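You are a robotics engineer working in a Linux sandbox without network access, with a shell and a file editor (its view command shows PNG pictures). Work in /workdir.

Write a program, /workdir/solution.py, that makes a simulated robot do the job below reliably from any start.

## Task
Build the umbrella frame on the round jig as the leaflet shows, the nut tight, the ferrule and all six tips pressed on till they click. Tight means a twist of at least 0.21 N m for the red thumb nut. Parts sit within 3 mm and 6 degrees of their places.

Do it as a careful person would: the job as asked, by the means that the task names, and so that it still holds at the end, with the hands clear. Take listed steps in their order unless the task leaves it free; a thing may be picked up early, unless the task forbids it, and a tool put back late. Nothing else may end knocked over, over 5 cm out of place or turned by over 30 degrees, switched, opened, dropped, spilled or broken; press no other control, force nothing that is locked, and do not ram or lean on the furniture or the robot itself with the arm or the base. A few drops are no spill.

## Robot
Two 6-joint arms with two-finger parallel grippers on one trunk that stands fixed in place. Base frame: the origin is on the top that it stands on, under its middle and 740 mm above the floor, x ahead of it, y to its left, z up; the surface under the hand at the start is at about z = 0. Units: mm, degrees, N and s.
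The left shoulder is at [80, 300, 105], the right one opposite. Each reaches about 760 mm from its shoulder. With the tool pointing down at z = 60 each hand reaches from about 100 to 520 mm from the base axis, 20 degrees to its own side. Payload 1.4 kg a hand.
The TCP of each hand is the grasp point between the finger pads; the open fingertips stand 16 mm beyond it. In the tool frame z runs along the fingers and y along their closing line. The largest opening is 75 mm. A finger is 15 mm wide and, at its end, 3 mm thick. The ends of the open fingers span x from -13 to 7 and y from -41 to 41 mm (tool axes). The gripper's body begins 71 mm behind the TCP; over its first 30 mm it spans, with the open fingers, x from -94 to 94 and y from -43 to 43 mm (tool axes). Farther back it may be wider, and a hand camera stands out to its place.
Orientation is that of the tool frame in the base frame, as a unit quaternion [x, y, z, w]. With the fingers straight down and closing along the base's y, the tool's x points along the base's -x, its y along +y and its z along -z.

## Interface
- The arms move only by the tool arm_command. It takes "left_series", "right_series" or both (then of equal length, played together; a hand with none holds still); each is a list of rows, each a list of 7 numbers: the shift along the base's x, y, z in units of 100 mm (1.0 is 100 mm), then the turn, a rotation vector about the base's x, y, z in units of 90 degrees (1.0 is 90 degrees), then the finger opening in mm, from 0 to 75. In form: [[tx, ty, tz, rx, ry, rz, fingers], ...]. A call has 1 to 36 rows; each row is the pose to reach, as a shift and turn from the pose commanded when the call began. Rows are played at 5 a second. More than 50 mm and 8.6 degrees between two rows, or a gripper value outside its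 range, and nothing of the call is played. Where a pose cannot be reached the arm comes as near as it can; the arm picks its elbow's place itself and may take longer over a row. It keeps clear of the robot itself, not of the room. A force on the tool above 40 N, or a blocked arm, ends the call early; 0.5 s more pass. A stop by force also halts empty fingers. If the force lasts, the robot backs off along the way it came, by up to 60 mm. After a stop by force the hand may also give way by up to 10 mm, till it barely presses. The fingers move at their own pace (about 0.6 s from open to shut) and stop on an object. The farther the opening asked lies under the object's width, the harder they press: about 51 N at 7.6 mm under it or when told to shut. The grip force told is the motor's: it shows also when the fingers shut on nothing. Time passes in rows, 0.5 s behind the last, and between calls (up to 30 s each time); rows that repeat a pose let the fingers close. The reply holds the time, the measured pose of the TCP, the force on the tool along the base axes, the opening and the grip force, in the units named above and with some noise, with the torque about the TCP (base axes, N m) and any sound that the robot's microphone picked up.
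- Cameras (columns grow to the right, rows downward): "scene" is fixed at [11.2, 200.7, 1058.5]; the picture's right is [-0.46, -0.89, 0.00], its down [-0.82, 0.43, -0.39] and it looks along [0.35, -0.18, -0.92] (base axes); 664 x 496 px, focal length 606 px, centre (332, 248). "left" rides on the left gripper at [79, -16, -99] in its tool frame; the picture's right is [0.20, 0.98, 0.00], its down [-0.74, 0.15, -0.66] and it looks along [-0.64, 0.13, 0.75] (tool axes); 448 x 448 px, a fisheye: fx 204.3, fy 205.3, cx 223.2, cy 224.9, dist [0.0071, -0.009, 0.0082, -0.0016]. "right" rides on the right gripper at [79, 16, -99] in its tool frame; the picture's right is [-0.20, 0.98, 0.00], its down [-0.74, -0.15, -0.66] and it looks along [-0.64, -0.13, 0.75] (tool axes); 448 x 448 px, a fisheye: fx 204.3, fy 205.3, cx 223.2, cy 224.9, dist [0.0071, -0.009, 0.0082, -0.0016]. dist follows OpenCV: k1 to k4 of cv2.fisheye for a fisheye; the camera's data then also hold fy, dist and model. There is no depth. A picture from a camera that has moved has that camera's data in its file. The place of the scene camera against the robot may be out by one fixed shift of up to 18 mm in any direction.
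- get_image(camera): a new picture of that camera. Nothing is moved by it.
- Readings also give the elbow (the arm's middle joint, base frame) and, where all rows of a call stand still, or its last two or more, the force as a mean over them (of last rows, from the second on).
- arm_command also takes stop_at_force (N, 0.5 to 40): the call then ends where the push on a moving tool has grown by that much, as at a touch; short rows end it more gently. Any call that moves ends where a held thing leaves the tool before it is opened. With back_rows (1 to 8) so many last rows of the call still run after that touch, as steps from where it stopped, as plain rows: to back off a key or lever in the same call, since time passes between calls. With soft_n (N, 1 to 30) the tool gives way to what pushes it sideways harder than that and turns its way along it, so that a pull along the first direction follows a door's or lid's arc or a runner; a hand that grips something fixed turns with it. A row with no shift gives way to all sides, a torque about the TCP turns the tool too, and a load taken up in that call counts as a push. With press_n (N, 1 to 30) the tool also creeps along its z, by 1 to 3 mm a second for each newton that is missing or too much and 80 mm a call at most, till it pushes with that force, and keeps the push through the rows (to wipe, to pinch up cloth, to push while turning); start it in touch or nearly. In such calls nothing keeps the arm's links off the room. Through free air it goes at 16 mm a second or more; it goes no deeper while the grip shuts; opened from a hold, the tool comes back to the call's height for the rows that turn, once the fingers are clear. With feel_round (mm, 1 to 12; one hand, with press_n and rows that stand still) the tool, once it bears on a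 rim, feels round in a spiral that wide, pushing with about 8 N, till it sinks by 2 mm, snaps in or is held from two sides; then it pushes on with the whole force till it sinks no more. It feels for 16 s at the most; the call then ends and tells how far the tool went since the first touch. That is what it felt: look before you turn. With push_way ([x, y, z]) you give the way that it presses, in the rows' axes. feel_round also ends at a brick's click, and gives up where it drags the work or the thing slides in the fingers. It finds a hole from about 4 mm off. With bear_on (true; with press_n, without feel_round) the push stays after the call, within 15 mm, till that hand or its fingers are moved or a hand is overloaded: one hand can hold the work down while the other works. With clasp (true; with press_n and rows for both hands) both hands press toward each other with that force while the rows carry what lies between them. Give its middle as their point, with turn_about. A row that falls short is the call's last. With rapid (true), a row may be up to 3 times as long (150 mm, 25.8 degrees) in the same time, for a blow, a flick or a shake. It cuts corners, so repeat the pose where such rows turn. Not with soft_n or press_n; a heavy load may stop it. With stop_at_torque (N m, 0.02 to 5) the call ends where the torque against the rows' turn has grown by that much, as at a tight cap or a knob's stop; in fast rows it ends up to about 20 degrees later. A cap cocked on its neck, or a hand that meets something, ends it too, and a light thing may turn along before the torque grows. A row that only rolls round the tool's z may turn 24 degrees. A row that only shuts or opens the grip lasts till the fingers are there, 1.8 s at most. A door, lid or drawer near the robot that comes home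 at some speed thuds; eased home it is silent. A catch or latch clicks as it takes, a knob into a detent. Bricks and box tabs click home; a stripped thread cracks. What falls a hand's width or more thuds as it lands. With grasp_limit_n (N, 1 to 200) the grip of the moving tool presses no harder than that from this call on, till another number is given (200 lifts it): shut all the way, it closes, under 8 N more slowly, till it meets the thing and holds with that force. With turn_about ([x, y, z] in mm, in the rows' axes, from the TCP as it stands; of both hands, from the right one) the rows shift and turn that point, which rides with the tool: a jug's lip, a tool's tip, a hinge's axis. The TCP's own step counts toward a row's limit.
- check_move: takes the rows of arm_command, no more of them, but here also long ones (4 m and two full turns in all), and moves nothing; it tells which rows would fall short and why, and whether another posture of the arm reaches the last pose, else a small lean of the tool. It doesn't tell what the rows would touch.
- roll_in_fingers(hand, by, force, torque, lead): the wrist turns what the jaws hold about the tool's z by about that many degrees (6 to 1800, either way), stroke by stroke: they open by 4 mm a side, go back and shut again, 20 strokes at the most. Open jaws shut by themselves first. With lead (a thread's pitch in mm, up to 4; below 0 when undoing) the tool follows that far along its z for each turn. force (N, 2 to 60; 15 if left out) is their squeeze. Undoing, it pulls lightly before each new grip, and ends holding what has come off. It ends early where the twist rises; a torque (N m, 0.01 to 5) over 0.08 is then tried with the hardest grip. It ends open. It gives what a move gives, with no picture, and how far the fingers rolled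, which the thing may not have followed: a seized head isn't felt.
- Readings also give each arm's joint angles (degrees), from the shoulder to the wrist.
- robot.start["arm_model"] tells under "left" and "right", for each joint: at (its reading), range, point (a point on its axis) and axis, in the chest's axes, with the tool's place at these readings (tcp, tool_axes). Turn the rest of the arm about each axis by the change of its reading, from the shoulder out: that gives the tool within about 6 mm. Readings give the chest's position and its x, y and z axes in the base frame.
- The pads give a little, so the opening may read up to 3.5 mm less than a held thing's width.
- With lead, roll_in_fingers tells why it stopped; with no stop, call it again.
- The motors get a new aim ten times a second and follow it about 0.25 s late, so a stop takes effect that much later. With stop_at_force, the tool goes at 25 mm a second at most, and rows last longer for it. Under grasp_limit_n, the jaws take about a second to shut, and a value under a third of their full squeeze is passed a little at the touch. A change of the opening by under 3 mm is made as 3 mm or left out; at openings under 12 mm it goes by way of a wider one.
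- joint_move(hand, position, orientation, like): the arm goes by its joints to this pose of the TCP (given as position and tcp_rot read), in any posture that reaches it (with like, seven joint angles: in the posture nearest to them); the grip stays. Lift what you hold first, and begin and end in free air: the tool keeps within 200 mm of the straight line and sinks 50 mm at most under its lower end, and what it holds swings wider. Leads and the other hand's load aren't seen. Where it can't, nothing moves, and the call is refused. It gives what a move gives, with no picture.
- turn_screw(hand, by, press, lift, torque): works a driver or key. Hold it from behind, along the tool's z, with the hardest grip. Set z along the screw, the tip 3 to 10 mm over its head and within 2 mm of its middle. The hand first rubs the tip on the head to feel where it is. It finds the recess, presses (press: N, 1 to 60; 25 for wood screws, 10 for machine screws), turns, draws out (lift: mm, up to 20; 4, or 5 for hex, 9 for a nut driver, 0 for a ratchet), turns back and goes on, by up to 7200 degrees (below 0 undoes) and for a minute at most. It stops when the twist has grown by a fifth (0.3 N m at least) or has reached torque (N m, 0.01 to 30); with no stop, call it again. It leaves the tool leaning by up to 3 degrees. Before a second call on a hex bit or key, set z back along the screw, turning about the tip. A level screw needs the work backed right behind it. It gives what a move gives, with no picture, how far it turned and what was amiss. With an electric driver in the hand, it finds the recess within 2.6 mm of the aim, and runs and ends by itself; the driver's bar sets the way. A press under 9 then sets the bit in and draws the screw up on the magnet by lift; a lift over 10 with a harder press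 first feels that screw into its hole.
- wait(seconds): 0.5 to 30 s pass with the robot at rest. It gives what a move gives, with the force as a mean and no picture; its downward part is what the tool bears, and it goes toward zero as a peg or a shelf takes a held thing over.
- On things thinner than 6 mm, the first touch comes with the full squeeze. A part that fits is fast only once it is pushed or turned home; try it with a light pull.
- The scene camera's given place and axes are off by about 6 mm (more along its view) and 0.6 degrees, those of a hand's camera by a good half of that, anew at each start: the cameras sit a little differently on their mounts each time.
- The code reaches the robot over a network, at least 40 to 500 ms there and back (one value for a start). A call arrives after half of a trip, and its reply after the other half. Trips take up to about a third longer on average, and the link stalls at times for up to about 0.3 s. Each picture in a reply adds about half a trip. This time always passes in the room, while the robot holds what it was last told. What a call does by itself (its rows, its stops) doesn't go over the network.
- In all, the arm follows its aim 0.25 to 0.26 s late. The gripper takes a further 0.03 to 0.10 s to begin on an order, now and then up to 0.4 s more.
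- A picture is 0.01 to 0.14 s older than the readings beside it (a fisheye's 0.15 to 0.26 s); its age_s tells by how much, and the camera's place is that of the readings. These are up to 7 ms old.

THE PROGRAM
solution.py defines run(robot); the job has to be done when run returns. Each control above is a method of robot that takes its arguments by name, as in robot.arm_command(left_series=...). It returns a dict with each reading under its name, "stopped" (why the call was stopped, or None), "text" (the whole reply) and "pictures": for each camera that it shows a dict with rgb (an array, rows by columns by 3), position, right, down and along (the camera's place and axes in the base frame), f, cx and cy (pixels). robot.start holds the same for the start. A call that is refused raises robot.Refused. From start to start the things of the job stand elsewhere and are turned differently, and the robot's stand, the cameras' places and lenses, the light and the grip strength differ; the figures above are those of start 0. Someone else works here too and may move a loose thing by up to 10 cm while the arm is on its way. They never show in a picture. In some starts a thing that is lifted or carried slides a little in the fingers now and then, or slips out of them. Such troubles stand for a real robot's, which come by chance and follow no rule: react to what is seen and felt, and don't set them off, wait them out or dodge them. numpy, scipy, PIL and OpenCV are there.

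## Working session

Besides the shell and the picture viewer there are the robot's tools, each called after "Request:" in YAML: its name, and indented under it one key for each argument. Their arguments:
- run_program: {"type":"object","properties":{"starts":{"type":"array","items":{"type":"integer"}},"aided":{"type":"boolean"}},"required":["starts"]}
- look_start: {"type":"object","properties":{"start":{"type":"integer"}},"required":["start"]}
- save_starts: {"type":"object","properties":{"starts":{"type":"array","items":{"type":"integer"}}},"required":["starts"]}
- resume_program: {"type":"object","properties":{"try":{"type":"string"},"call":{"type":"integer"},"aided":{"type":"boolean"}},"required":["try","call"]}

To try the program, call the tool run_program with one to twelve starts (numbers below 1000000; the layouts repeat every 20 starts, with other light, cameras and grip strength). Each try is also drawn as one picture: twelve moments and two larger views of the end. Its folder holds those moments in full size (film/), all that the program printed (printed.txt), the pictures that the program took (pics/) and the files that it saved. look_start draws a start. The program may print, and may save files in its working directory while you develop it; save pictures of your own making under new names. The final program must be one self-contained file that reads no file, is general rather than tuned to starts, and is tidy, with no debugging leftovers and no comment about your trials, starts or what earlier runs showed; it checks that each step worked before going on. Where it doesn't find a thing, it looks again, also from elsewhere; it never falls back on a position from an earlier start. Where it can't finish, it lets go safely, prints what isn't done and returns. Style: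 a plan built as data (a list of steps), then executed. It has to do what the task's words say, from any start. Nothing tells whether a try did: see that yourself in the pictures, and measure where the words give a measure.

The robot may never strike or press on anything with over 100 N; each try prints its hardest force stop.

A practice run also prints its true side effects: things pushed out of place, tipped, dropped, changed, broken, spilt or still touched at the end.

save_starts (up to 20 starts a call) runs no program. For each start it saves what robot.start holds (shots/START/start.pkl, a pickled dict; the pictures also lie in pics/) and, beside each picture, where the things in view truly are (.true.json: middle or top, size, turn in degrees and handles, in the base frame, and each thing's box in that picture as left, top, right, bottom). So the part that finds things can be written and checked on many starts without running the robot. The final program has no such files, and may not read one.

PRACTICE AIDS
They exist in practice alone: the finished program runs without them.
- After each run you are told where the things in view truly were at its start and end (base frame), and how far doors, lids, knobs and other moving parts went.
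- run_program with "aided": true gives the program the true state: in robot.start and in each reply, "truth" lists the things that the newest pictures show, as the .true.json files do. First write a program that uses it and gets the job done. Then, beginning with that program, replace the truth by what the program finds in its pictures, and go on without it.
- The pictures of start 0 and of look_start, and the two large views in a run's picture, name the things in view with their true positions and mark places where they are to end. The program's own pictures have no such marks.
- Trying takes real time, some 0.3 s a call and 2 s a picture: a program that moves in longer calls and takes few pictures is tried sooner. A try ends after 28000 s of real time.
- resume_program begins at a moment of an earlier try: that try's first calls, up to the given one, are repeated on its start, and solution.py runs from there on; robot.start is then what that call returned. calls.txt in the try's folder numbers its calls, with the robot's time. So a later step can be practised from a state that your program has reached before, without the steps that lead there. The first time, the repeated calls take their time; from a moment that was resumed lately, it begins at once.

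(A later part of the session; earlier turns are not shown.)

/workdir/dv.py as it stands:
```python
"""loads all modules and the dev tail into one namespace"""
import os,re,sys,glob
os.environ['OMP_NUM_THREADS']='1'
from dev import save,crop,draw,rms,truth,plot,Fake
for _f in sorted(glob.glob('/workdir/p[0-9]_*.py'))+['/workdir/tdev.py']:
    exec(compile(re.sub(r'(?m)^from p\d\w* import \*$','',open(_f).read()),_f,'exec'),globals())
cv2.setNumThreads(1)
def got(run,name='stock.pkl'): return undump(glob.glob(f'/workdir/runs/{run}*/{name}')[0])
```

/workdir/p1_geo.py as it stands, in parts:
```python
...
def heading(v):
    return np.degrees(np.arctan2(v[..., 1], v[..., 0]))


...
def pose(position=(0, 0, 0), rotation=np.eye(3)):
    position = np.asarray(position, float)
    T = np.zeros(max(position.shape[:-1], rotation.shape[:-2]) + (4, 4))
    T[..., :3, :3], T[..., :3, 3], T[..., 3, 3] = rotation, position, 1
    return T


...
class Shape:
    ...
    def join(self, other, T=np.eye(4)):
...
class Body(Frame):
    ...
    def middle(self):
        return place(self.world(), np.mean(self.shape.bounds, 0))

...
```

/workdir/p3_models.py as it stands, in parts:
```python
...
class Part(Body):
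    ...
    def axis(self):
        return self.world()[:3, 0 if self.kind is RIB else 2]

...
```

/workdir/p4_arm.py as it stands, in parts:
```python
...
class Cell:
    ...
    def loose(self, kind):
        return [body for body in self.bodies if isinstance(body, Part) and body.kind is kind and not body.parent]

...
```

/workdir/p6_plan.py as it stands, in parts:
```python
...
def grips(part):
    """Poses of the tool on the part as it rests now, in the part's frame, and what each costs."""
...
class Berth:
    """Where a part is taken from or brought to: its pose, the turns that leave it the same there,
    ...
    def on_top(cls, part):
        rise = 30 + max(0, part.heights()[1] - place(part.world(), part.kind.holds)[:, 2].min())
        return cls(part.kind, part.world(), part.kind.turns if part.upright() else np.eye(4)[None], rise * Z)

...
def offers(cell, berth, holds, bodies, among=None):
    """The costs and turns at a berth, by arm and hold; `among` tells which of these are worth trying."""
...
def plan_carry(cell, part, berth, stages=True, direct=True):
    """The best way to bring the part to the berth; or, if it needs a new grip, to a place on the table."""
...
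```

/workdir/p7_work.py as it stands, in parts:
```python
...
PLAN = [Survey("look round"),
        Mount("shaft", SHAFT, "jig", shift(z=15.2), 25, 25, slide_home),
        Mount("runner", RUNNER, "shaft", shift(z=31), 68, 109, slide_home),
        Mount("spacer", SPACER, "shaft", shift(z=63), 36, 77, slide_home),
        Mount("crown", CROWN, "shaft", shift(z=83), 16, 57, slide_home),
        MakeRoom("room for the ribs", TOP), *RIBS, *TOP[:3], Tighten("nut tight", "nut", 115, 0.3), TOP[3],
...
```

```bash
cd /workdir; cat p4_arm.py
```

```text
from p3_models import *


# ---------------------------------------------------------------- the arms' geometry

JOINT_RANGES = np.array([[-148, 173], [-88, 118], [20, 175], [-88, 88], [2, 178], [-118, 118]], float)
PARKED = np.array([-15, -15, 85, 80, 90, 0.0])
DETOUR = np.array([0.45, 1.4, 1.5, 1.4, 0.8, 0.9])
STIFFNESS = np.array([80, 80, 80, 10, 10, 10]) * 1000 * np.radians(1)  # N mm per degree
UPPER_ARM, FOREARM = 264.0, np.hypot(245, 60)
TOOL_IN_WRIST = shift(-44, 0, -166.3) @ spin(Y, 180)


def links(side, q):
    """The frames of the six joints and of the tool; side is 1 for the right arm, -1 for the left."""
    q = np.moveaxis(q, -1, 0)
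    steps = [shift(60, -300 * side, 105) @ spin(Z, side * q[0]), shift(20) @ spin(Y, q[1]),
             shift(z=UPPER_ARM) @ spin(Y, q[2] - 90), shift(245, 0, 60) @ spin(Y, q[3] - 90),
             shift(z=-74) @ spin(X, side * (90 - q[4])), spin(Z, -side * q[5]), TOOL_IN_WRIST]
    return list(itertools.accumulate(steps, np.matmul))


def forward(side, q):
    return links(side, q)[-1]


def backward(side, T):
    """Joint angles for tool poses; NaN out of reach."""
    wrist = T @ inverse(TOOL_IN_WRIST)
    d = wrist[..., :3, 3] - [60, -300 * side, 105]
    azimuth = heading(d)
    M = spin(Z, -azimuth) @ wrist
    lean = np.degrees(np.arcsin(np.clip(-M[..., 1, 2], -1, 1)))
    pitch = np.arctan2(M[..., 0, 2], M[..., 2, 2])
    roll = heading((spin(X, -lean) @ spin(Y, -np.degrees(pitch)) @ M)[..., 0])
    out, up = length(d[..., :2]) - 20 + 74 * np.sin(pitch), d[..., 2] + 74 * np.cos(pitch)
    span = np.hypot(out, up)
    with np.errstate(invalid="ignore"):
        upper = np.arctan2(out, up) - np.arccos((UPPER_ARM ** 2 + span ** 2 - FOREARM ** 2) / (2 * UPPER_ARM * span))
    fore = np.arctan2(60, 245) - np.arctan2(up - UPPER_ARM * np.cos(upper), out - UPPER_ARM * np.sin(upper))
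    return np.stack([side * azimuth, np.degrees(upper), wrap(np.degrees(fore - upper) + 90),
                     wrap(np.degrees(pitch - fore) + 90), 90 - side * lean, -side * roll], -1)


def slack(q):
    """Degrees to the nearest joint's end."""
    return np.nan_to_num(np.minimum(q - JOINT_RANGES[:, 0], JOINT_RANGES[:, 1] - q).min(-1), nan=-99)


def error_terms(side, q):
    """What the true joint angles differ from their readings by: offsets, sag and play under the hand's weight."""
    frames = links(side, q)
    weight = frames[-1] @ [-40, 0, -95, 1]
    lever = np.stack([(np.cross((weight - frame[..., 3])[..., :3], -Z) * (frame[..., :3, :3] @ axis)).sum(-1)
                      for frame, axis in zip(frames, (Z, Y, Y, Y, -side * X, -side * Z))], -1)[..., None]
    one = np.broadcast_to(np.eye(6), q.shape + (6,))
    return np.concatenate([one, (one * lever / 200)[..., 1:5], (one * np.tanh(lever / 5))[..., 3:]], -1)


ERROR_GUESS = np.array([0, 0, 0, 0, 0, 0, 0.2, 0.3, 0.4, 0.4, 0.2, 0.2, 0.2])
ERROR_SPREAD = np.array([1, 1, 1.5, 2.5, 2.5, 2.5, 0.3, 0.3, 0.4, 0.4, 0.15, 0.15, 0.15])
TRUNK_GUESS, TRUNK_SPREAD = np.array([0, -0.9]), np.array([0.4, 0.7])


def trunk_pose(tilts):
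    """The trunk's lean about the chest."""
    return shift(z=105) @ spin(X, tilts[0]) @ spin(Y, tilts[1]) @ shift(z=-105)


LIMBS = {1: Shape().rod((0, 0, 0), (0, 0, 300), 46), 2: Shape().rod((-30, 0, 50), (280, 0, 50), 42),
         6: Shape().rod((-44, 0, -85), (-44, 0, -200), 36)}


def pose_spread(mm, degrees):
    return np.repeat([mm, degrees], 3).astype(float)


# ---------------------------------------------------------------- one arm

class Arm:
    """One arm. Poses and joint angles are the true ones, as far as the calibration tells them."""

    def __init__(self, cell, name):
        self.cell, self.name, self.side = cell, name, 1 if name == "right" else -1
        self.errors = ERROR_GUESS.copy()
        self.mount = self.seen_mount = inverse(self.read_pose()) @ camera_pose(cell.readings["pictures"][name])
        self.opening, self.load = 75.0, None
        self.hand, self.onward, self.claims = None, np.ones(6), []
        self.retreat, self.carry = [], None
        self.lens = Picture(cell.readings["pictures"][name], np.eye(4))
        self.restart()
        self.sense()

    def links(self, q):
        return [self.cell.trunk @ T for T in links(self.side, q)]

    def forward(self, q):
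        return self.cell.trunk @ forward(self.side, q)

    def backward(self, T):
        return backward(self.side, inverse(self.cell.trunk) @ T)

    def reading(self, key):
        return self.cell.readings[f"{self.name}_{key}"]

    def strain(self, q, point, force):
        """How far past q the soft joints have to be aimed for the hand to exert that force at that point."""
        held = inverse(self.forward(q)) @ np.append(point, 1)
        levers = (self.forward(q[..., None, :] + 0.01 * np.eye(6)) @ held[..., None, :, None])[..., :3, 0] - point
        return levers @ force / np.radians(0.01) / STIFFNESS

    def strength(self, q, point, way):
        """The greatest push along the way that the arm can give in these postures."""
        forces = np.arange(2, 37.0, 2)
        strain = forces[:, None] * self.strain(q, point, way)[..., None, :]
        lag = self.forward(q[..., None, :] + strain) - self.forward(q[..., None, :])
        fine = (abs(strain).max(-1) < 13.5) & (length(lag[..., :3, 3]) < 95) & (slack(q[..., None, :] + strain) > 2)
        return 2.0 * np.cumprod(fine, -1).sum(-1)

    def read_pose(self):
        return pose(self.reading("position"), Rotation.from_quat(self.reading("tcp_rot")).as_matrix())

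    def read_joints(self):
        q = backward(self.side, self.read_pose())
        return q if slack(q) > 0 else np.delete(self.reading("joint angles"), 2)

    def true_joints(self, q):
        return q + error_terms(self.side, q) @ self.errors

    def joints(self):
        return self.true_joints(self.read_joints())

    @property
    def width(self):
        return float(np.clip(self.reading("grip_width"), 0, 75))

    @property
    def shoulder(self):
        return np.array([60, -300 * self.side, 105.0])

    def restart(self):
        """Takes the pose that the arm has as the one that it aims at."""
        self.commanded, self.goal = self.read_pose(), self.joints()

    def sense(self):
        """Renews the hand's frame from the readings."""
        self.hand = Body(hand_shape(round(self.width)), self.forward(self.joints()))
        if self.load:
            self.load.parent = self.hand

    def aim(self):
        return self.forward(self.goal)

    def play(self, path, **options):
        """Plays joint rows. Returns why the arm did not go all the way, or None."""
        for first in range(0, len(path), 36):
            q = path[first:first + 36]
            poses = forward(self.side, q - error_terms(self.side, q) @ self.errors)
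            rows = np.c_[(poses - self.commanded)[:, :3, 3] / 100, turn_vector(poses @ inverse(self.commanded)) / 90,
                         np.full(len(q), self.opening)]
            reply = self.cell.call("arm_command", **{f"{self.name}_series": rows.tolist()}, **options)
            self.commanded, self.goal = poses[-1], q[-1]
            self.sense()
            short = next((str(v) for k, v in reply.items() if k.startswith(self.name) and "out of reach" in k), None)
            if reply["stopped"] or short or "press_n" in options:
                self.restart()
            if reply["stopped"] or short:
                return reply["stopped"] or short
        return None

    def rows_through(self, stations, mm=35.0, degrees=7.5, start=None):
        """Rows along straight lines in joint space from the present goal, each row short enough."""
        rows, q = [], self.goal if start is None else start
        for station in stations:
            fine = q + (station - q) * np.linspace(0, 1, 41)[:, None]
            T = self.forward(fine)
            steps = motion(inverse(T[:-1]) @ T[1:])
            cost = np.r_[0, np.cumsum(np.maximum.reduce([length(steps[:, :3]) / mm, length(steps[:, 3:]) / degrees,
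                                                         abs(np.diff(fine, axis=0)).max(1) / 10]) + 1e-9)]
            shares = np.interp(np.linspace(0, cost[-1], int(cost[-1]) + 2)[1:], cost, np.linspace(0, 1, 41))
            rows.append(q + (station - q) * shares[:, None])
            q = station
        return np.concatenate(rows)

    def rows_along(self, poses, mm=15.0, degrees=7.5):
        """Rows along straight lines of the tool from the present goal."""
        rows, T = [], self.aim()
        for target in poses:
            step = motion(inverse(T) @ target)
            count = int(max(length(step[:3]) / mm, length(step[3:]) / degrees)) + 1
            rows.append(self.backward(blend(T, target, np.arange(1, count + 1) / count)))
            T = target
        rows = np.concatenate(rows)
        if slack(rows).min() < -3:
            raise Setback(f"the {self.name} arm cannot reach along its way")
        return rows

    def move(self, rows):
        """A move through free air."""
        trouble = self.play(np.r_[rows, rows[-1:]])
        if trouble:
            raise Setback(f"the {self.name} arm was stopped: {trouble}")

    def glide(self, *poses, mm=15.0):
        self.move(self.rows_along(poses, mm))

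    def approach(self, T, way):
        """Comes to a pose in free air from the side that `way` points to. Each joint arrives turning as
        it will go on to, so friction holds it back by the same angle each time, and that lag is allowed for."""
        line = self.backward(pose(np.linspace(9, 0, 5)[:, None] * way) @ T)
        q = line[-1]
        if slack(line).min() < 0:
            raise Setback(f"the {self.name} arm cannot reach along its way")
        advance = (T - self.forward(q + np.eye(6)))[:, :3, 3] @ way
        self.onward = np.sign(q - line[2] + 0.04 * advance + 0.12 * self.onward)
        first = np.where(self.onward * (q - line[0]) < DETOUR, q - self.onward * DETOUR, line[0])
        self.move(np.r_[self.rows_along([self.forward(first)]), [first], line[1:]])
        self.restart()

    def settle(self, T, way, within):
        """Approaches a pose till the hand is that near to it, across the way."""
        for _ in range(4):
            self.approach(T, way)
            miss = (self.hand.pose - T)[:3, 3]
            if length(miss - 0.7 * (miss @ way) * way) < within:
                return

    def withdraw(self):
        """Goes back into free air by the poses noted on the way in."""
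        poses, self.retreat = self.retreat, []
        if poses:
            self.glide(*poses, mm=10)

    def holds(self, kind):
        return -4.5 < self.width - kind.width < 2 and self.width > 2

    def travel(self, q):
        """Goes to these joint angles by a clear way."""
        self.move(self.rows_through(self.cell.route(self, q)))

    def grip(self, opening, **options):
        self.opening = float(np.clip(opening, 0, 75))
        self.play(np.repeat([self.goal], 3, 0), **options)

    def picture(self):
        data = self.cell.call("get_image", camera=self.name)["pictures"][self.name]
        self.sense()
        picture = Picture(data, self.mount, self.hand)
        picture.arm, picture.joints, picture.tints = self, self.read_joints(), None
        other = self.cell.other(self)
        picture.robot = [self.hand, other.hand, self.cell.stand, *self.limbs(), *other.limbs()]
        return picture

    def limbs(self):
        frames = self.links(self.joints())
        return [Body(shape, frames[k]) for k, shape in LIMBS.items()]

    def balls(self, frames, opening, load):
        """Centres and radii of balls that fill the hand, what it holds and the arm."""
        hand = hand_balls(self.side, round(opening))
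        hand = hand if load is None else np.r_[hand, load]
        parts = [(frames[6], hand), (frames[4], np.array([(0, 0, 0, 36), (40, 0, 0, 36), (0, 0, 74, 40.0)])),
                 (frames[2], np.array([(x, 0, 50, 42.0) for x in range(0, 240, 45)])),
                 (frames[1], np.array([(0, 0, z, 46.0) for z in range(60, 300, 50)]))]
        return (np.concatenate([place(T, balls[:, :3]) for T, balls in parts], 1),
                np.concatenate([balls[:, 3] for _, balls in parts]), len(hand))

    def load_balls(self):
        return place_balls(self.load.pose, self.load.kind.balls) if self.load else None

    def room(self, postures=None):
        """Balls that fill the room that the arm takes up now and in the postures that it claims."""
        q = np.array(postures or [self.goal, *self.claims])
        centres, radii, _ = self.balls(self.links(q), self.opening, None if postures else self.load_balls())
        keep = coarse(radii)
        return np.c_[centres[:, keep].reshape(-1, 3), np.tile(radii[keep], len(q))]


# ---------------------------------------------------------------- the robot among its things

class Cell:
    """The robot and what is known of the things around it."""

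    ROOMY = 20.0

    def __init__(self, robot):
        self.robot, self.readings = robot, robot.start
        self.sounds, self.trunk = [], trunk_pose(TRUNK_GUESS)
        self.left, self.right = self.arms = Arm(self, "left"), Arm(self, "right")
        stand = Shape().tube(56, 0, 60).tube(50, 60, 115).rod((0, 0, 110), (-250, 0, 700), 30)
        reserve = Shape()
        for arm in self.arms:
            foot = pose(arm.shoulder * [1, 1, 0])
            stand.join(Shape().solid(corners((-55, 55), (-115, 115), (0, 7))).tube(50, 0, 140), foot)
            reserve.join(Shape().tube(75, 0, 140), foot)
        self.stand, self.reserve = Body(stand, np.eye(4)), Body(reserve, np.eye(4))
        self.bodies, self.pictures, self.unseen, self.jig, self.focus = [], [], [], None, None
        self.placed, self.done = {}, []

    def call(self, control, **arguments):
        try:
            reply = getattr(self.robot, control)(**arguments)
        except self.robot.Refused as refusal:
            raise Setback(f"{control} was refused: {refusal}") from refusal
        if "left_position" in reply:
            self.readings = reply
        self.sounds += [str(reply["heard"])] if reply.get("heard") else []
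        return reply

    def other(self, arm):
        return self.left if arm is self.right else self.right

    def loose(self, kind):
        return [body for body in self.bodies if isinstance(body, Part) and body.kind is kind and not body.parent]

    def gaps(self, arm, q, opening, load=None, bodies=None):
        """For each row of joint angles, the least gaps to anything else: that of the fingers with their
        `load` (balls in the tool frame), and that of the rest of the arm. With `bodies`, it is for a later
        scene: those bodies, and the other arm parked."""
        frames = arm.links(q)
        centres, radii, in_hand = arm.balls(frames, opening, load)
        gaps = centres[..., 2] - radii
        points, sizes = centres.reshape(-1, 3), np.tile(radii, len(q))
        low, high = points.min(0) - 70, points.max(0) + 70
        for body in [self.stand, self.reserve, *self.unseen, *(self.bodies if bodies is None else bodies)]:
            T = body.world()
            box = place(T, corners(*zip(*body.shape.bounds)))
            if (box.max(0) > low).all() and (box.min(0) < high).all():
                near = np.flatnonzero(points[:, 2] - sizes < box[:, 2].max() + self.ROOMY)
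                near = near[abs(points[near, 0] - box[:, 0].mean()) - sizes[near] < np.ptp(box[:, 0]) / 2 + self.ROOMY]
                if body in (self.stand, self.reserve):
                    near = near[near % len(radii) < len(radii) - 5]
                gap = body.shape.distance(place(inverse(T), points[near]), sizes[near], self.ROOMY)
                gaps.flat[near] = np.minimum(gaps.flat[near], gap)
        big = np.flatnonzero(radii > 12.5)
        others = self.other(arm).room() if bodies is None else self.other(arm).room([PARKED])
        others = others[(abs(others[:, :3] - (low + high) / 2) < (high - low) / 2 + 70).all(1)]
        own = coarse(radii)
        to_other = length(centres[:, own, None] - others[:, :3]) - radii[own, None] - others[:, 3] - 25
        hand = big[big < in_hand]
        to_self = length(centres[:, hand, None] - centres[:, None, -11:-1]) - radii[hand, None] - radii[-11:-1]
        to_self[:, :3, 3:6] = self.ROOMY
        rest = np.minimum.reduce([gaps[:, big].min(1), to_other.min((1, 2), initial=99), to_self.min((1, 2))])
        return np.minimum([np.delete(gaps, big, 1).min(1), rest], self.ROOMY)

    def clearance(self, arm, q, opening, load=None):
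        return self.gaps(arm, q, opening, load).min(0)

    def route(self, arm, goal):
        """Joint stations of a clear way to the goal."""
        start, load = arm.goal, arm.load_balls()
        ends = np.array([start, goal])
        end_gaps, end_points = self.clearance(arm, ends, arm.opening, load), arm.forward(ends)[:, :3, 3]

        def clear(way, gap):
            q = arm.rows_through(way[1:], 12, 4, way[0])
            near_ends = end_gaps + gap / 120 * length(arm.forward(q)[:, None, :3, 3] - end_points) - 1.5
            return (slack(q).min() >= min(2, slack(ends).min())
                    and (self.clearance(arm, q, arm.opening, load) >= np.minimum(near_ends.min(1), gap)).all())

        lifts = np.array([(0, -a, -b, 0, 0, 0) for a, b in [(0, 0), (10, 0), (20, 0), (35, 0), (10, 20), (25, -15), (50, -10)]])
        ways = sorted(([start, start + a, goal + b, goal] for a in lifts for b in lifts),
                      key=lambda way: length(np.diff(way, axis=0)).sum())
        way = (next((way for way in ways if clear(way, 17)), None)
               or grow_way(start, goal, lambda *leg: clear(leg, 14)) or grow_way(start, goal, lambda *leg: clear(leg, 6)))
        if not way:
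            raise Setback(f"no clear way for the {arm.name} arm")
        return [q for before, q in zip(way, way[1:]) if abs(q - before).max() > 1e-6] or [goal]


def grow_way(start, goal, clear):
    """Grows trees of clear legs from both ends till they meet. Returns the stations, or None."""
    random, trees = np.random.default_rng(0), ([[start]], [[goal]])
    for k in range(700):
        mine, other = trees[k % 2], trees[1 - k % 2]
        target = start + (goal - start) * random.uniform(size=6) + random.normal([0, -15, 0, 0, 0, 0], 30)
        branch = min(mine, key=lambda branch: length(branch[-1] - target))
        q = branch[-1] + unit(target - branch[-1]) * random.uniform(5, 35)
        if clear(branch[-1], q):
            mine.append([*branch, q])
            rest = min(other, key=lambda branch: length(branch[-1] - q))
            if clear(q, rest[-1]):
                stations = (mine[-1] + rest[::-1])[::1 - 2 * (k % 2)]
                way = stations[:1]
                for here, after in zip(stations[1:], stations[2:]):
                    way += [] if clear(way[-1], after) else [here]
                return way + [goal]
    return None


def coarse(radii):
    return np.flatnonzero((radii > 12.5) | (np.arange(len(radii)) % 7 == 0))


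def place_balls(T, balls):
    return np.c_[place(T, balls[:, :3]), balls[:, 3]]
```

```bash
cd /workdir; cat p5_see.py
```

```text
from p4_arm import *


# ---------------------------------------------------------------- finding things

# Lowest and highest brightness, redness and blueness against the table (logarithms), and the softness of these bounds.
COLOURS = {"black": [(-9, -0.22, 0.03), (-0.7, 0.02, 0.35), (0.3, 0.1, 0.12)],
           "blue": [(-9, -9, 0.4), (9, -0.25, 9), (1, 0.15, 0.2)],
           "cream": [(0.4, -0.12, -0.3), (9, 0.04, -0.06), (0.8, 0.1, 0.15)],
           "green": [(-9, -9, -0.15), (9, -0.25, 0.2), (1, 0.12, 0.1)],
           "red": [(-9, 0.55, -0.3), (9, 9, 0.3), (1, 0.25, 0.2)],
           "white": [(0.25, -0.2, 0.1), (9, 0, 0.3), (0.5, 0.1, 0.1)],
           "wood": [(-1.5, 0.1, -0.45), (0.1, 0.3, -0.13), (0.2, 0.1, 0.12)],
           "yellow": [(-9, -0.1, -9), (9, 0.35, -0.7), (1, 0.15, 0.3)]}


def grid(low, high, step, height=0.0):
    x, y = np.meshgrid(*(np.arange(a, b, step) for a, b in zip(low, high)), indexing="ij")
    return np.stack([x, y, np.full_like(x, height, float)], -1)


def view_quality(picture, points, blockers=()):
    """How well the picture shows these points; zero where it does not."""
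    eye = picture.world()[:3, 3]
    far = length(points - eye)
    steep = (eye[2] - points[..., 2]) / far
    seen = picture.inside(picture.project(points), 4) & (steep > 0.3) & (far < 520)
    for body in [*picture.robot, *blockers]:
        seen[seen] = ~body.hides(eye, points[seen], 2.5)
    return seen * (steep * 200 / np.maximum(far, 150)) ** 2


def tinted(picture, colour):
    """For each pixel, how much it has that colour."""
    if picture.tints is None:
        points = grid((0, -560), (700, 560), 14)
        weights = view_quality(picture, points)
        logs = np.log(picture.rgb.astype(np.float32) + 4)
        tints = np.stack([logs.mean(2), logs[..., 0] - logs[..., 1], logs[..., 2] - logs[..., 1]], -1)
        u, v = picture.project(points[weights > 0]).astype(int).T
        picture.tints = tints - np.median(tints[v, u] if len(u) > 20 else tints.reshape(-1, 3), 0)
    low, high, soft = np.array(COLOURS[colour], np.float32)
    return np.clip(1 - np.maximum(low - picture.tints, picture.tints - high) / soft, 0, 1).prod(2)


def chart(pictures, colour, low, high, step, height, blockers):
    """A map of a colour on a level plane: the sums over the pictures of its share times weight, and of the weight."""
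    points, coarse = grid(low, high, step, height), grid(np.add(low, step), np.add(high, step), 3 * step, height)
    total, weights = np.zeros((2,) + points.shape[:2], np.float32)
    for picture in pictures:
        weight = view_quality(picture, coarse, blockers).repeat(3, 0).repeat(3, 1)[:len(points), :points.shape[1]] ** 2
        pixels = np.zeros(points.shape[:2] + (2,), np.float32)
        pixels[weight > 0] = picture.project(points[weight > 0])
        total += weight * cv2.remap(tinted(picture, colour), pixels[..., 0], pixels[..., 1], cv2.INTER_LINEAR)
        weights += weight
    return total, weights


def footprint(shape, T, bore, step):
    """Masks of a shape from above and of the ground around it."""
    half = int(length(place(T, shape.points)[:, :2]).max() / step + 9 / step) + 2
    cells = grid([-half * step] * 2, [(half + 0.5) * step] * 2, step, -50)
    gaps = np.full(cells.shape[:2], np.inf)
    for points in shape.corners:
        edges = ConvexHull(place(T, points)[:, :2]).equations
        gaps = np.minimum(gaps, (cells[..., :2] @ edges[:, :2].T + edges[:, 2]).max(2))
    hole = length(cells[..., :2]) < bore
    return ((gaps < 0) & ~hole).astype(np.float32), ((gaps > 1.5) & (gaps < 8) | hole).astype(np.float32)


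def suspects(kind, rest, pictures, low, high, floor, blockers, yaws=None):
    """Poses at which the colours suggest a thing of this kind, each with its score, the likeliest first."""
    extent = place(rest, kind.shape.points)
    size = np.ptp(extent, axis=0)
    step = 4.0 if size[:2].min() > 55 else 2.0
    height = floor + size[2] * (0.95 if kind.bore else 0.6 if step < 4 else 0.4)
    area = np.subtract(low, size[0] / 2 + 10), np.add(high, size[0] / 2 + 10)
    total, weights = chart(pictures, kind.colour, *area, step, height, blockers)
    upright = abs(rest[2, 2]) > 0.9
    if upright and not kind.fold:
        yaws = [0]
    else:
        yaws = np.arange(*(yaws or (0, 360 / kind.fold if upright else 360)), min(20, 600 / size[0]))
    scores = []
    for yaw in yaws:
        means = [cv2.filter2D(total, -1, mask, borderType=cv2.BORDER_CONSTANT)
                 / (cv2.filter2D(weights, -1, mask, borderType=cv2.BORDER_CONSTANT) + 0.004 * mask.sum())
                 for mask in footprint(kind.shape, spin(Z, yaw) @ rest, kind.bore, step)]
        scores.append(means[0] - means[1])
    best, score, places = np.argmax(scores, 0), np.max(scores, 0), grid(*area, step, floor)
    likely = (score > 0.15) & ((places[..., :2] >= low) & (places[..., :2] <= high)).all(2)
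    best, score, places = best[likely], score[likely], places[likely]
    for body in blockers:
        probes = place(inverse(body.world()), places + 3 * Z)
        score[body.shape.distance(probes, np.zeros(len(probes)), 10) < 1.5] = 0
    while score.any():
        i = score.argmax()
        yield score[i], pose(places[i]) @ spin(Z, yaws[best[i]]) @ rest
        along = abs((places - places[i]) @ spin(Z, yaws[best[i]])[:3, :2])
        score[(along < size[:2] * 0.7 + 4).all(1)] = 0


def fit_on_top(part, picture, blockers, spread=(4, 4, 0.7, 0.3, 0.3, 8)):
    """Fits a thing that rests on a level top to one picture. Returns how well it matches."""
    stance = Frame(pose(part.middle()))
    part.hang(stance)
    sight = Sight(picture, part, [*picture.robot, *blockers])
    fit([sight], {stance: spread}, (6, 4, 2, 2))
    part.hang(None)
    return sight.match


def best_views(pictures, point, blockers, count):
    quality = np.array([view_quality(picture, point[None], blockers)[0] for picture in pictures])
    return [pictures[i] for i in np.argsort(-quality)[:count] if quality[i] > 0.3 * quality.max()]


def confirm(kind, T, pictures, blockers, either_way=True):
    """The part near pose T that suits the best views, and how well it does."""
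    tries = [(0, Part(kind, T))]
    middle = tries[0][1].middle()
    views = best_views(pictures, middle, blockers, 3)
    for turn in (0, 180)[:2 if either_way and not tries[0][1].upright() else 1] if views else ():
        parts = [Part(kind, pose(middle) @ spin(Z, turn) @ pose(-middle) @ T) for _ in views]
        matches = [fit_on_top(part, view, blockers) for part, view in zip(parts, views)]
        tries.append((np.mean(sorted(matches)[-2:]), parts[int(np.argmax(matches * 0.9 ** np.arange(len(views))))]))
    return max(tries, key=lambda entry: entry[0])


def candidates(kind, pictures, blockers, low=(10, -540), high=(700, 540), floor=0.0, yaws=None, count=4):
    """Parts of that kind in the pictures, each with its match, the likeliest first."""
    found = [(score, *confirm(kind, T, pictures, blockers, yaws is None)) for score, T in
             itertools.islice(suspects(kind, kind.rest, pictures, low, high, floor, blockers, yaws), count)]
    return [entry[1:] for entry in sorted(found, key=lambda entry: -entry[0] * entry[1] ** 2)]


def find_leaflet(jig, pictures):
    tries, shape = [], leaflet_shape()
    for x, y in itertools.product((155, 175, 195), range(-140, 141, 35)):
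        leaflet = Body(shape, shift(*jig.pose[:2, 3] + [x, y]))
        sights = [Sight(picture, leaflet, [picture.parent, jig]) for picture in pictures]
        fit(sights, {leaflet: (10, 25, 0.01, 0.01, 0.01, 2)}, (12, 7, 4))
        tries.append((np.mean([sight.match for sight in sights]), leaflet))
    return max(tries, key=lambda entry: entry[0])


def find_jig(picture, shape, yaws):
    """The jig as one picture shows it, with the share of its edges that were found."""
    total, weights = chart([picture], "green", (100, -400), (600, 300), 4.0, 9, ())
    radius = length(grid((-136, -136), (137, 137), 4.0))
    score = cv2.filter2D((total / (weights + 1e-9) - 0.4) * (weights > 0), -1,
                         (radius < 118) * 1.0 - (radius > 118) * (radius < 135), borderType=cv2.BORDER_CONSTANT)
    centre = grid((100, -400), (600, 300), 4.0)[np.unravel_index(score.argmax(), score.shape)]
    tries = []
    for yaw in yaws:
        jig = Body(shape, pose(centre) @ spin(Z, yaw))
        sight = Sight(picture, jig, [picture.parent])
        fit([sight], {jig: pose_spread(12, 3)}, (15, 11, 8, 5, 3, 2))
        tries.append((sight.match, jig))
    return max(tries, key=lambda entry: entry[0])


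def viewpoints(arm, target, distance, elevation=75.0, turn=None, lean=0.0):
    """Joint angles that show the target from about that distance and elevation, the best first.
    `turn` is the camera's heading against the arm's, and `lean` tilts the hand sideways."""
    turns, tilts, above, scale = (a.ravel() for a in np.meshgrid(
        np.arange(-110, 111, 10.0), np.arange(-30, 61, 7.5), (8, 18, 28, 38), (0.8, 0.9, 1, 1.15, 1.3, 1.5)))
    tools = spin(Z, heading(target - arm.shoulder) + turns) @ spin(Y, -tilts) @ spin(X, lean) @ spin(Y, 180)
    rays = (tools @ arm.mount @ spin(X, above))[:, :3, 2]
    tools[:, :3, 3] = target - rays * (distance * scale)[:, None] - (tools @ arm.mount)[:, :3, 3]
    q = arm.backward(tools)
    cost = (((np.degrees(np.arcsin(-rays[:, 2])) - elevation) / 15) ** 2 + ((scale - 1) / 0.2) ** 2
            + ((above - 25) / 15) ** 2 + (length(q - arm.goal) / 120 if turn is None else ((turns - turn) / 15) ** 2))
    order = np.flatnonzero(slack(q) > 5)
    return q[order[np.argsort(cost[order])]]


def side_views(arm, target):
    """Joint angles of any kind that show the target from aside, the nearest views first."""
    turns, tilts, leans, around, off, far = np.random.default_rng(0).uniform(
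        (-120, -20, -45, 0, 0, 130), (120, 80, 45, 360, 1, 330), (24000, 6)).T
    tools = spin(Z, heading(target - arm.shoulder) + turns) @ spin(Y, -tilts) @ spin(X, leans) @ spin(Y, 180)
    sight_lines = (arm.mount @ spin(Z, around) @ spin(X, 52 * np.sqrt(off)))[:, :3, 2:3]
    rays = (tools[:, :3, :3] @ sight_lines)[..., 0]
    tools[:, :3, 3] = target - rays * far[:, None] - (tools @ arm.mount)[:, :3, 3]
    q = arm.backward(tools)
    past_fingers = angle_between(sight_lines[..., 0], -arm.mount[:3, 3] * [1, 1, 0.3]) > 45
    order = np.flatnonzero((slack(q) > 5) & (abs(rays[:, 2] + 0.65) < 0.27) & past_fingers)
    return q[order[np.argsort(far[order])]]


def clear_ones(cell, arm, postures, gap=18):
    for batch in np.array_split(postures, len(postures) // 60 + 1)[:50] if len(postures) else ():
        yield from batch[cell.clearance(arm, batch, arm.opening) > gap]


# ---------------------------------------------------------------- calibration

MOUNT_SPREAD = pose_spread(0.4, 0.25)


def find_mount(arm, pictures):
    """Where the camera sits on the hand, from the outlines of the open fingers."""
    tries = []
    for start in [(0, 0, 0), (0, 5, 0), (0, -5, 0), (4, 0, 3), (-4, 0, -3)]:
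        mount, fingers = Frame(shift(*start) @ arm.mount), Body(finger_outlines(75), np.eye(4))
        sights = [Sight(picture.copy(np.eye(4), mount), fingers) for picture in pictures]
        fit(sights, {mount: pose_spread(4, 0.3)}, (10, 6, 3, 2))
        tries.append((np.mean([sight.match for sight in sights]), mount.pose))
    match, mount = max(tries, key=lambda entry: entry[0])
    if match < 0.6:
        raise Setback(f"the {arm.name} camera does not show the fingers")
    return mount


def calibrate(cell, jig, samples):
    """Fits the trunk's lean, the arms' errors and the jig's place to the samples,
    each a picture with the jig's pose in its camera's frame."""
    data = []
    for arm in cell.arms:
        own = [picture for picture in samples if picture.arm is arm]
        if own:
            q = np.array([picture.joints for picture in own])
            data.append((arm, q, error_terms(arm.side, q), inverse(np.array([samples[picture] for picture in own]))))

    def unpack(x):
        return (jig.pose @ shift(x[0], x[1]) @ spin(Z, x[2]), trunk_pose(TRUNK_GUESS + x[3:5] * TRUNK_SPREAD),
                [(ERROR_GUESS + y[6:] * ERROR_SPREAD, entry[0].seen_mount @ nudge(y[:6] * MOUNT_SPREAD))
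                 for y, entry in zip(x[5:].reshape(len(data), -1), data)])

    def residuals(x):
        jig_pose, trunk, arms = unpack(x)
        misses = [motion(inverse(jig_pose @ cameras) @ trunk @ forward(arm.side, q + terms @ errors) @ mount)
                  for (errors, mount), (arm, q, terms, cameras) in zip(arms, data)]
        return np.r_[(np.concatenate(misses) / pose_spread(0.5, 0.12)).ravel(), x[3:] * 0.7]

    start = np.zeros(5 + len(data) * (6 + len(ERROR_GUESS)))
    rough = least_squares(residuals, start, max_nfev=10).x
    result = least_squares(residuals, rough, loss="soft_l1", f_scale=2, max_nfev=20)
    jig.pose, cell.trunk, arms = unpack(result.x)
    for (errors, mount), (arm, *_) in zip(arms, data):
        arm.goal = arm.goal + error_terms(arm.side, arm.goal) @ (errors - arm.errors)
        arm.errors, arm.mount = errors, mount
    for arm in cell.arms:
        arm.sense()
    for picture in cell.pictures:
        arm = picture.arm
        picture.pose, picture.parent.pose = arm.mount, arm.forward(arm.true_joints(picture.joints))
        picture.tints = None
    return result


def rise(arm):
    """Lifts the hand straight off the things around it, tilting it as far as the arm needs."""
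    start = arm.aim()
    for tilt in range(10, 50, 2):
        top = shift(z=200 - start[2, 3]) @ start @ spin(Y, -tilt)
        if slack(arm.backward(top)) > 8:
            return arm.glide(top, mm=20)
    raise Setback(f"the {arm.name} arm cannot rise")


def park(arm):
    """Takes the arm out of the way; the other one goes first if it bars the way."""
    if abs(arm.goal - PARKED).max() > 3:
        try:
            arm.travel(PARKED)
        except Setback:
            arm.cell.other(arm).travel(PARKED)
            arm.travel(PARKED)


def look_at(cell, arm, target, distance, **how):
    """A picture of the target, or None if the arm has no view of it."""
    q = next(clear_ones(cell, arm, viewpoints(arm, np.asarray(target, float), distance, **how)), None)
    if q is not None:
        arm.travel(q)
        cell.pictures.append(arm.picture())
        return cell.pictures[-1]


JIG_VIEWS = [(0, 55, 0, 330), (-60, 55, 0, 290), (-25, 45, 20, 300), (25, 70, -20, 290), (65, 55, 0, 290), (0, 40, 0, 300)]
TABLE_VIEWS = [(130, 100), (250, 380), (480, 380), (560, 230), (300, 170)]


def survey(cell):
    unknown = Shape().solid(corners((-20, 800), (-800, 800), (0, 45))).solid(corners((180, 520), (-280, 200), (0, 125)))
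    unknown.solid(corners((320, 520), (170, 520), (0, 155)))
    unknown.solid(np.r_[corners((460, 800), (-400, 300), (0,)), corners((590, 800), (-400, 300), (320,))])
    unknown = Body(unknown, np.eye(4))
    for arm in cell.arms:
        rise(arm)
    cell.unseen = [unknown]
    for arm in cell.arms:
        park(arm)
    jig, samples = Body(jig_shape(), shift(350, -40)), {}
    for arm in cell.right, cell.left:
        for turn, elevation, lean, distance in JIG_VIEWS:
            picture = look_at(cell, arm, jig.pose[:3, 3] + 30 * Z, distance, elevation=elevation, turn=turn, lean=lean)
            if picture:
                yaws = heading(jig.pose[:, 0]) + np.array([-4, 0, 4]) if samples else np.arange(0, 60, 5)
                match, seen = find_jig(picture, jig.shape, yaws)
                if not samples:
                    jig.pose = shift(*seen.pose[:2, 3]) @ spin(Z, heading(seen.pose[:, 0]))
                if match > 0.8:
                    samples[picture] = inverse(picture.world()) @ seen.pose
                    calibrate(cell, jig, samples)
        arm.seen_mount = find_mount(arm, [picture for picture in cell.pictures if picture.arm is arm])
        calibrate(cell, jig, samples)
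        for x, y in TABLE_VIEWS:
            look_at(cell, arm, (x, -arm.side * y, 0), 280)
        park(arm)
    return jig, samples


def refine_calibration(cell, jig, samples):
    for picture in cell.pictures:
        seen = Body(jig.shape, jig.pose)
        sight = Sight(picture, seen, [picture.parent])
        if sight.select({}) > 300 and picture.inside(picture.project(jig.pose[:3, 3]), 70):
            fit([sight], {seen: pose_spread(5, 1)}, (6, 4, 2, 2))
            if sight.match > 0.8:
                samples[picture] = inverse(picture.world()) @ seen.pose
    return calibrate(cell, jig, samples)


# ---------------------------------------------------------------- taking stock

SURE = 0.78
SEARCH_SPOTS = [(x, s * y, 0) for y in (130, 400) for x in (200, 400, 580) for s in (1, -1)]


def look(cell, target, distance, **how):
    """A picture of the target, as a list, by the arm that has the better view of it."""
    target = np.asarray(target, float)
    for arm in sorted(cell.arms, key=lambda arm: abs(length(arm.shoulder - target) - 330)):
        park(cell.other(arm))
        picture = look_at(cell, arm, target, distance, **how)
        if picture:
            return [picture]
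    return []


def search(cell, kind, pictures, spots=SEARCH_SPOTS, sure=SURE, **where):
    """Adds a thing of that kind to the known bodies. If the pictures do not show one, the arms look at the spots."""
    for spot in [None, *spots]:
        pictures = pictures if spot is None else look(cell, spot, 270)
        for match, part in candidates(kind, pictures, cell.bodies, **where)[:2]:
            if 0.45 < match < sure:
                closer = look(cell, part.middle(), 140 + part.radius)
                match, part = confirm(kind, part.pose, closer, cell.bodies, "yaws" not in where)
            if match >= sure:
                cell.bodies.append(part)
                return part
    raise Setback(f"the {kind.name} was not found")


STOCK = {SHAFT: 1, RIB: 6, TIP: 6, WASHER: 1, NUT: 1, CROWN: 1, SPACER: 1, COVER: 1, RUNNER: 1, FERRULE: 1}
RACKS = [(RIB_RACK, (-90, 90), RIB, 16, -90), (TIP_RACK, (-180, 0), TIP, 10, 90)]


def missing(cell, kind):
    things = [*cell.bodies, *(arm.load for arm in cell.arms)]
    return STOCK.get(kind, 1) - sum(isinstance(thing, Part) and thing.kind is kind for thing in things)


def take_stock(cell, pictures, spots=()):
    """Finds the racks and the parts whose places are not known, looking first at the spots if need be."""
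    spots = [*spots, *SEARCH_SPOTS]
    for rack_kind, yaws, kind, floor, turn in RACKS:
        if missing(cell, rack_kind):
            search(cell, rack_kind, pictures, spots, sure=0.65, yaws=yaws, count=2)
        rack = cell.loose(rack_kind)[0]
        box, yaw = place(rack.pose, rack.shape.points)[:, :2], heading(rack.pose[:, 0]) + turn
        for closer in False, True:
            if missing(cell, kind):
                views = look(cell, rack.middle(), 220) if closer else pictures
                found = candidates(kind, views, cell.bodies, box.min(0), box.max(0), floor, (yaw - 4, yaw + 9), 7)
                cell.bodies += [part for match, part in found[:missing(cell, kind)] if match > 0.5]
    if missing(cell, SHAFT):
        cell.bodies.append(Part(SHAFT, rack.pose @ shift(z=10)))
    for kind in STOCK:
        for _ in range(missing(cell, kind)):
            search(cell, kind, pictures, spots)


def look_again(cell, spot):
    """Looks over the table around a spot, forgets what is no longer in its place and finds it again."""
    pictures = [picture for turn in (-40, 40) for picture in look(cell, spot, 260, turn=turn)]
    for part in [body for body in cell.bodies if isinstance(body, Part) and not body.parent]:
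        others = [body for body in cell.bodies if body is not part]
        if length(part.middle() - spot) < 60 + part.radius and confirm(part.kind, part.pose, pictures, others, False)[0] < 0.45:
            cell.bodies.remove(part)
    take_stock(cell, pictures, [spot + (x, y, 0) for x, y in ((-70, 0), (0, 70), (0, -70), (70, 0))])
```

```bash
cd /workdir; cat q6.py; cat > q12.py <<'E'
from dv import *
np.set_printoptions(precision=1,suppress=True,linewidth=170)
for run,f,stepname in [('042_start22','nuttight.pkl','ferrule'),('042_start23','nuttight.pkl','ferrule'),('042_start24','nuttight.pkl','ferrule'),('042_start21','rib2.pkl','rib 3')]:
    cell=got(run,f)['cell']
    step=[s for s in PLAN if s.name==stepname][0]
    berth=step.berth(cell)
    print(run,'jig',cell.jig.pose[:3,3],heading(cell.jig.pose[:,0]))
    for part in cell.loose(step.kind):
        holds,hc=grips(part); bodies=[b for b in cell.bodies if b is not part]
        take,_=offers(cell,Berth.on_top(part),holds,bodies); put,_=offers(cell,berth,holds,bodies)
        print(' part',part.middle(),heading(part.axis()),len(holds))
        for i,a in enumerate(cell.arms):
            print('  ',a.name,'take',''.join('.' if np.isinf(c) else str(min(9,int(c))) for c in take[i]))
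            print('  ',a.name,' put',''.join('.' if np.isinf(c) else str(min(9,int(c))) for c in put[i]))
        t=time.time(); c=plan_carry(cell,part,berth); print('  cost',c.cost,time.time()-t)
E
timeout 900 python3 q12.py
```

```text
from dv import *
st=undump('/workdir/runs/022_start0/roomfortheribs.pkl'); cell,done=st['cell'],st['done']
for a in cell.arms: a.claims=[]; a.lens=Picture(pickle.load(open('/workdir/shots/0/start.pkl','rb'))['pictures'][a.name],np.eye(4))
for step in RIBS+TOP+TIPS:
    berth=step.berth(done)
    part=min(cell.loose(step.kind),key=lambda part: plan_carry(cell,part,berth,stages=False).cost); carry=plan_carry(cell,part,berth)
    if carry.berth is not berth: part.pose=carry.berth.pose; carry=plan_carry(cell,part,berth,stages=False); print('staged')
    arm=carry.arm; other=cell.other(arm); other.goal=PARKED; other.sense()
    cell.bodies.remove(part); arm.load=part; part.pose=part.expected=inverse(carry.hold); arm.opening=0; other.opening=20
    f=Fitting(cell,carry,done[step.base],step); arm.goal=arm.backward(f.tool(step.clear+22))
    arm.claims=[arm.backward(f.tool(d)) for d in (step.mouth,0)]
    print(step.name,arm.name,arm.goal.round(),carry.berth is berth)
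    t=time.time(); tv=other.travel; other.travel=lambda q: cell.route(other,q); f.post_witness(); other.travel=tv; print('  %.1fs'%(time.time()-t),len(side_views(other,f.seat()[:3,3])))
    arm.claims=[]; arm.load=None; part.parent=done[step.base]; part.pose=step.seat; done[step.name]=part; cell.bodies.append(part); arm.goal=PARKED
042_start22 jig [352.6 -43.1  -0.5] 30.68748631210581
 part [474.5  21.8   7.4] -145.3133900867159 40
   left take ........................................
   left  put 000000124.......................5323444.
   right take ........................................
   right  put 000000125........................2222334
  cost inf 0.07623434066772461
042_start23 jig [ 360.1 -140.6   -0.3] 32.02582875739122
 part [ 550.3 -482.9    7.3] -87.17599565321866 40
   left take ........................................
   left  put 111111123.......................5344....
   right take ........................................
   right  put 00000013.........................2111223
  cost inf 0.06484556198120117
042_start24 jig [355.9 -51.7   0. ] 29.25846900511639
 part [ 473.8 -157.3    7.4] 128.84401299775956 40
   left take ........................................
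   left  put 000000124.......................6223344.
   right take ........................................
   right  put 000000124........................2222333
  cost inf 0.07819581031799316
042_start21 jig [356.1   2.3  -0.1] 29.74525298968838
 part [ 226.1 -241.9   20. ] -80.17021023879438 120
   left take ...........11111...................................21112....................................1111........................
   left  put .............................10000000001............................310000000000............................210000000000
   right take 0000000012..........2300000000000113....00000000013.........320000000000112.....000000000113........110000000000124.....
   right  put ........................................................................................................................
  cost inf 0.05805325508117676
 part [ 263.9 -238.4   20.1] -80.22390094192403 120
   left take ...........111112...................................1111....................................11113.......................
   left  put .............................10000000001............................310000000000............................210000000000
   right take 00000000113............0000000001112....000000000123...........0000000001124....0000000000124..........000000001113.....
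   right  put ........................................................................................................................
  cost inf 0.05996251106262207
 part [ 338.2 -223.    19.9] -80.15278590310156 120
   left take ....................................................33.2.....................................111........................
   left  put .............................10000000001............................310000000000............................210000000000
   right take 1111011......................20111124...10000002....................200111125...00000000...................100111123....
   right  put ........................................................................................................................
  cost inf 0.07934331893920898
 part [ 375.9 -219.2   19.9] -80.17852311050957 120
   left take ........................................................................................................................
   left  put .............................10000000001............................310000000000............................210000000000
   right take 1111111......................11111123...11111111....................111111125...111111112.................2001111123....
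   right  put ........................................................................................................................
  cost inf 0.07209920883178711
```

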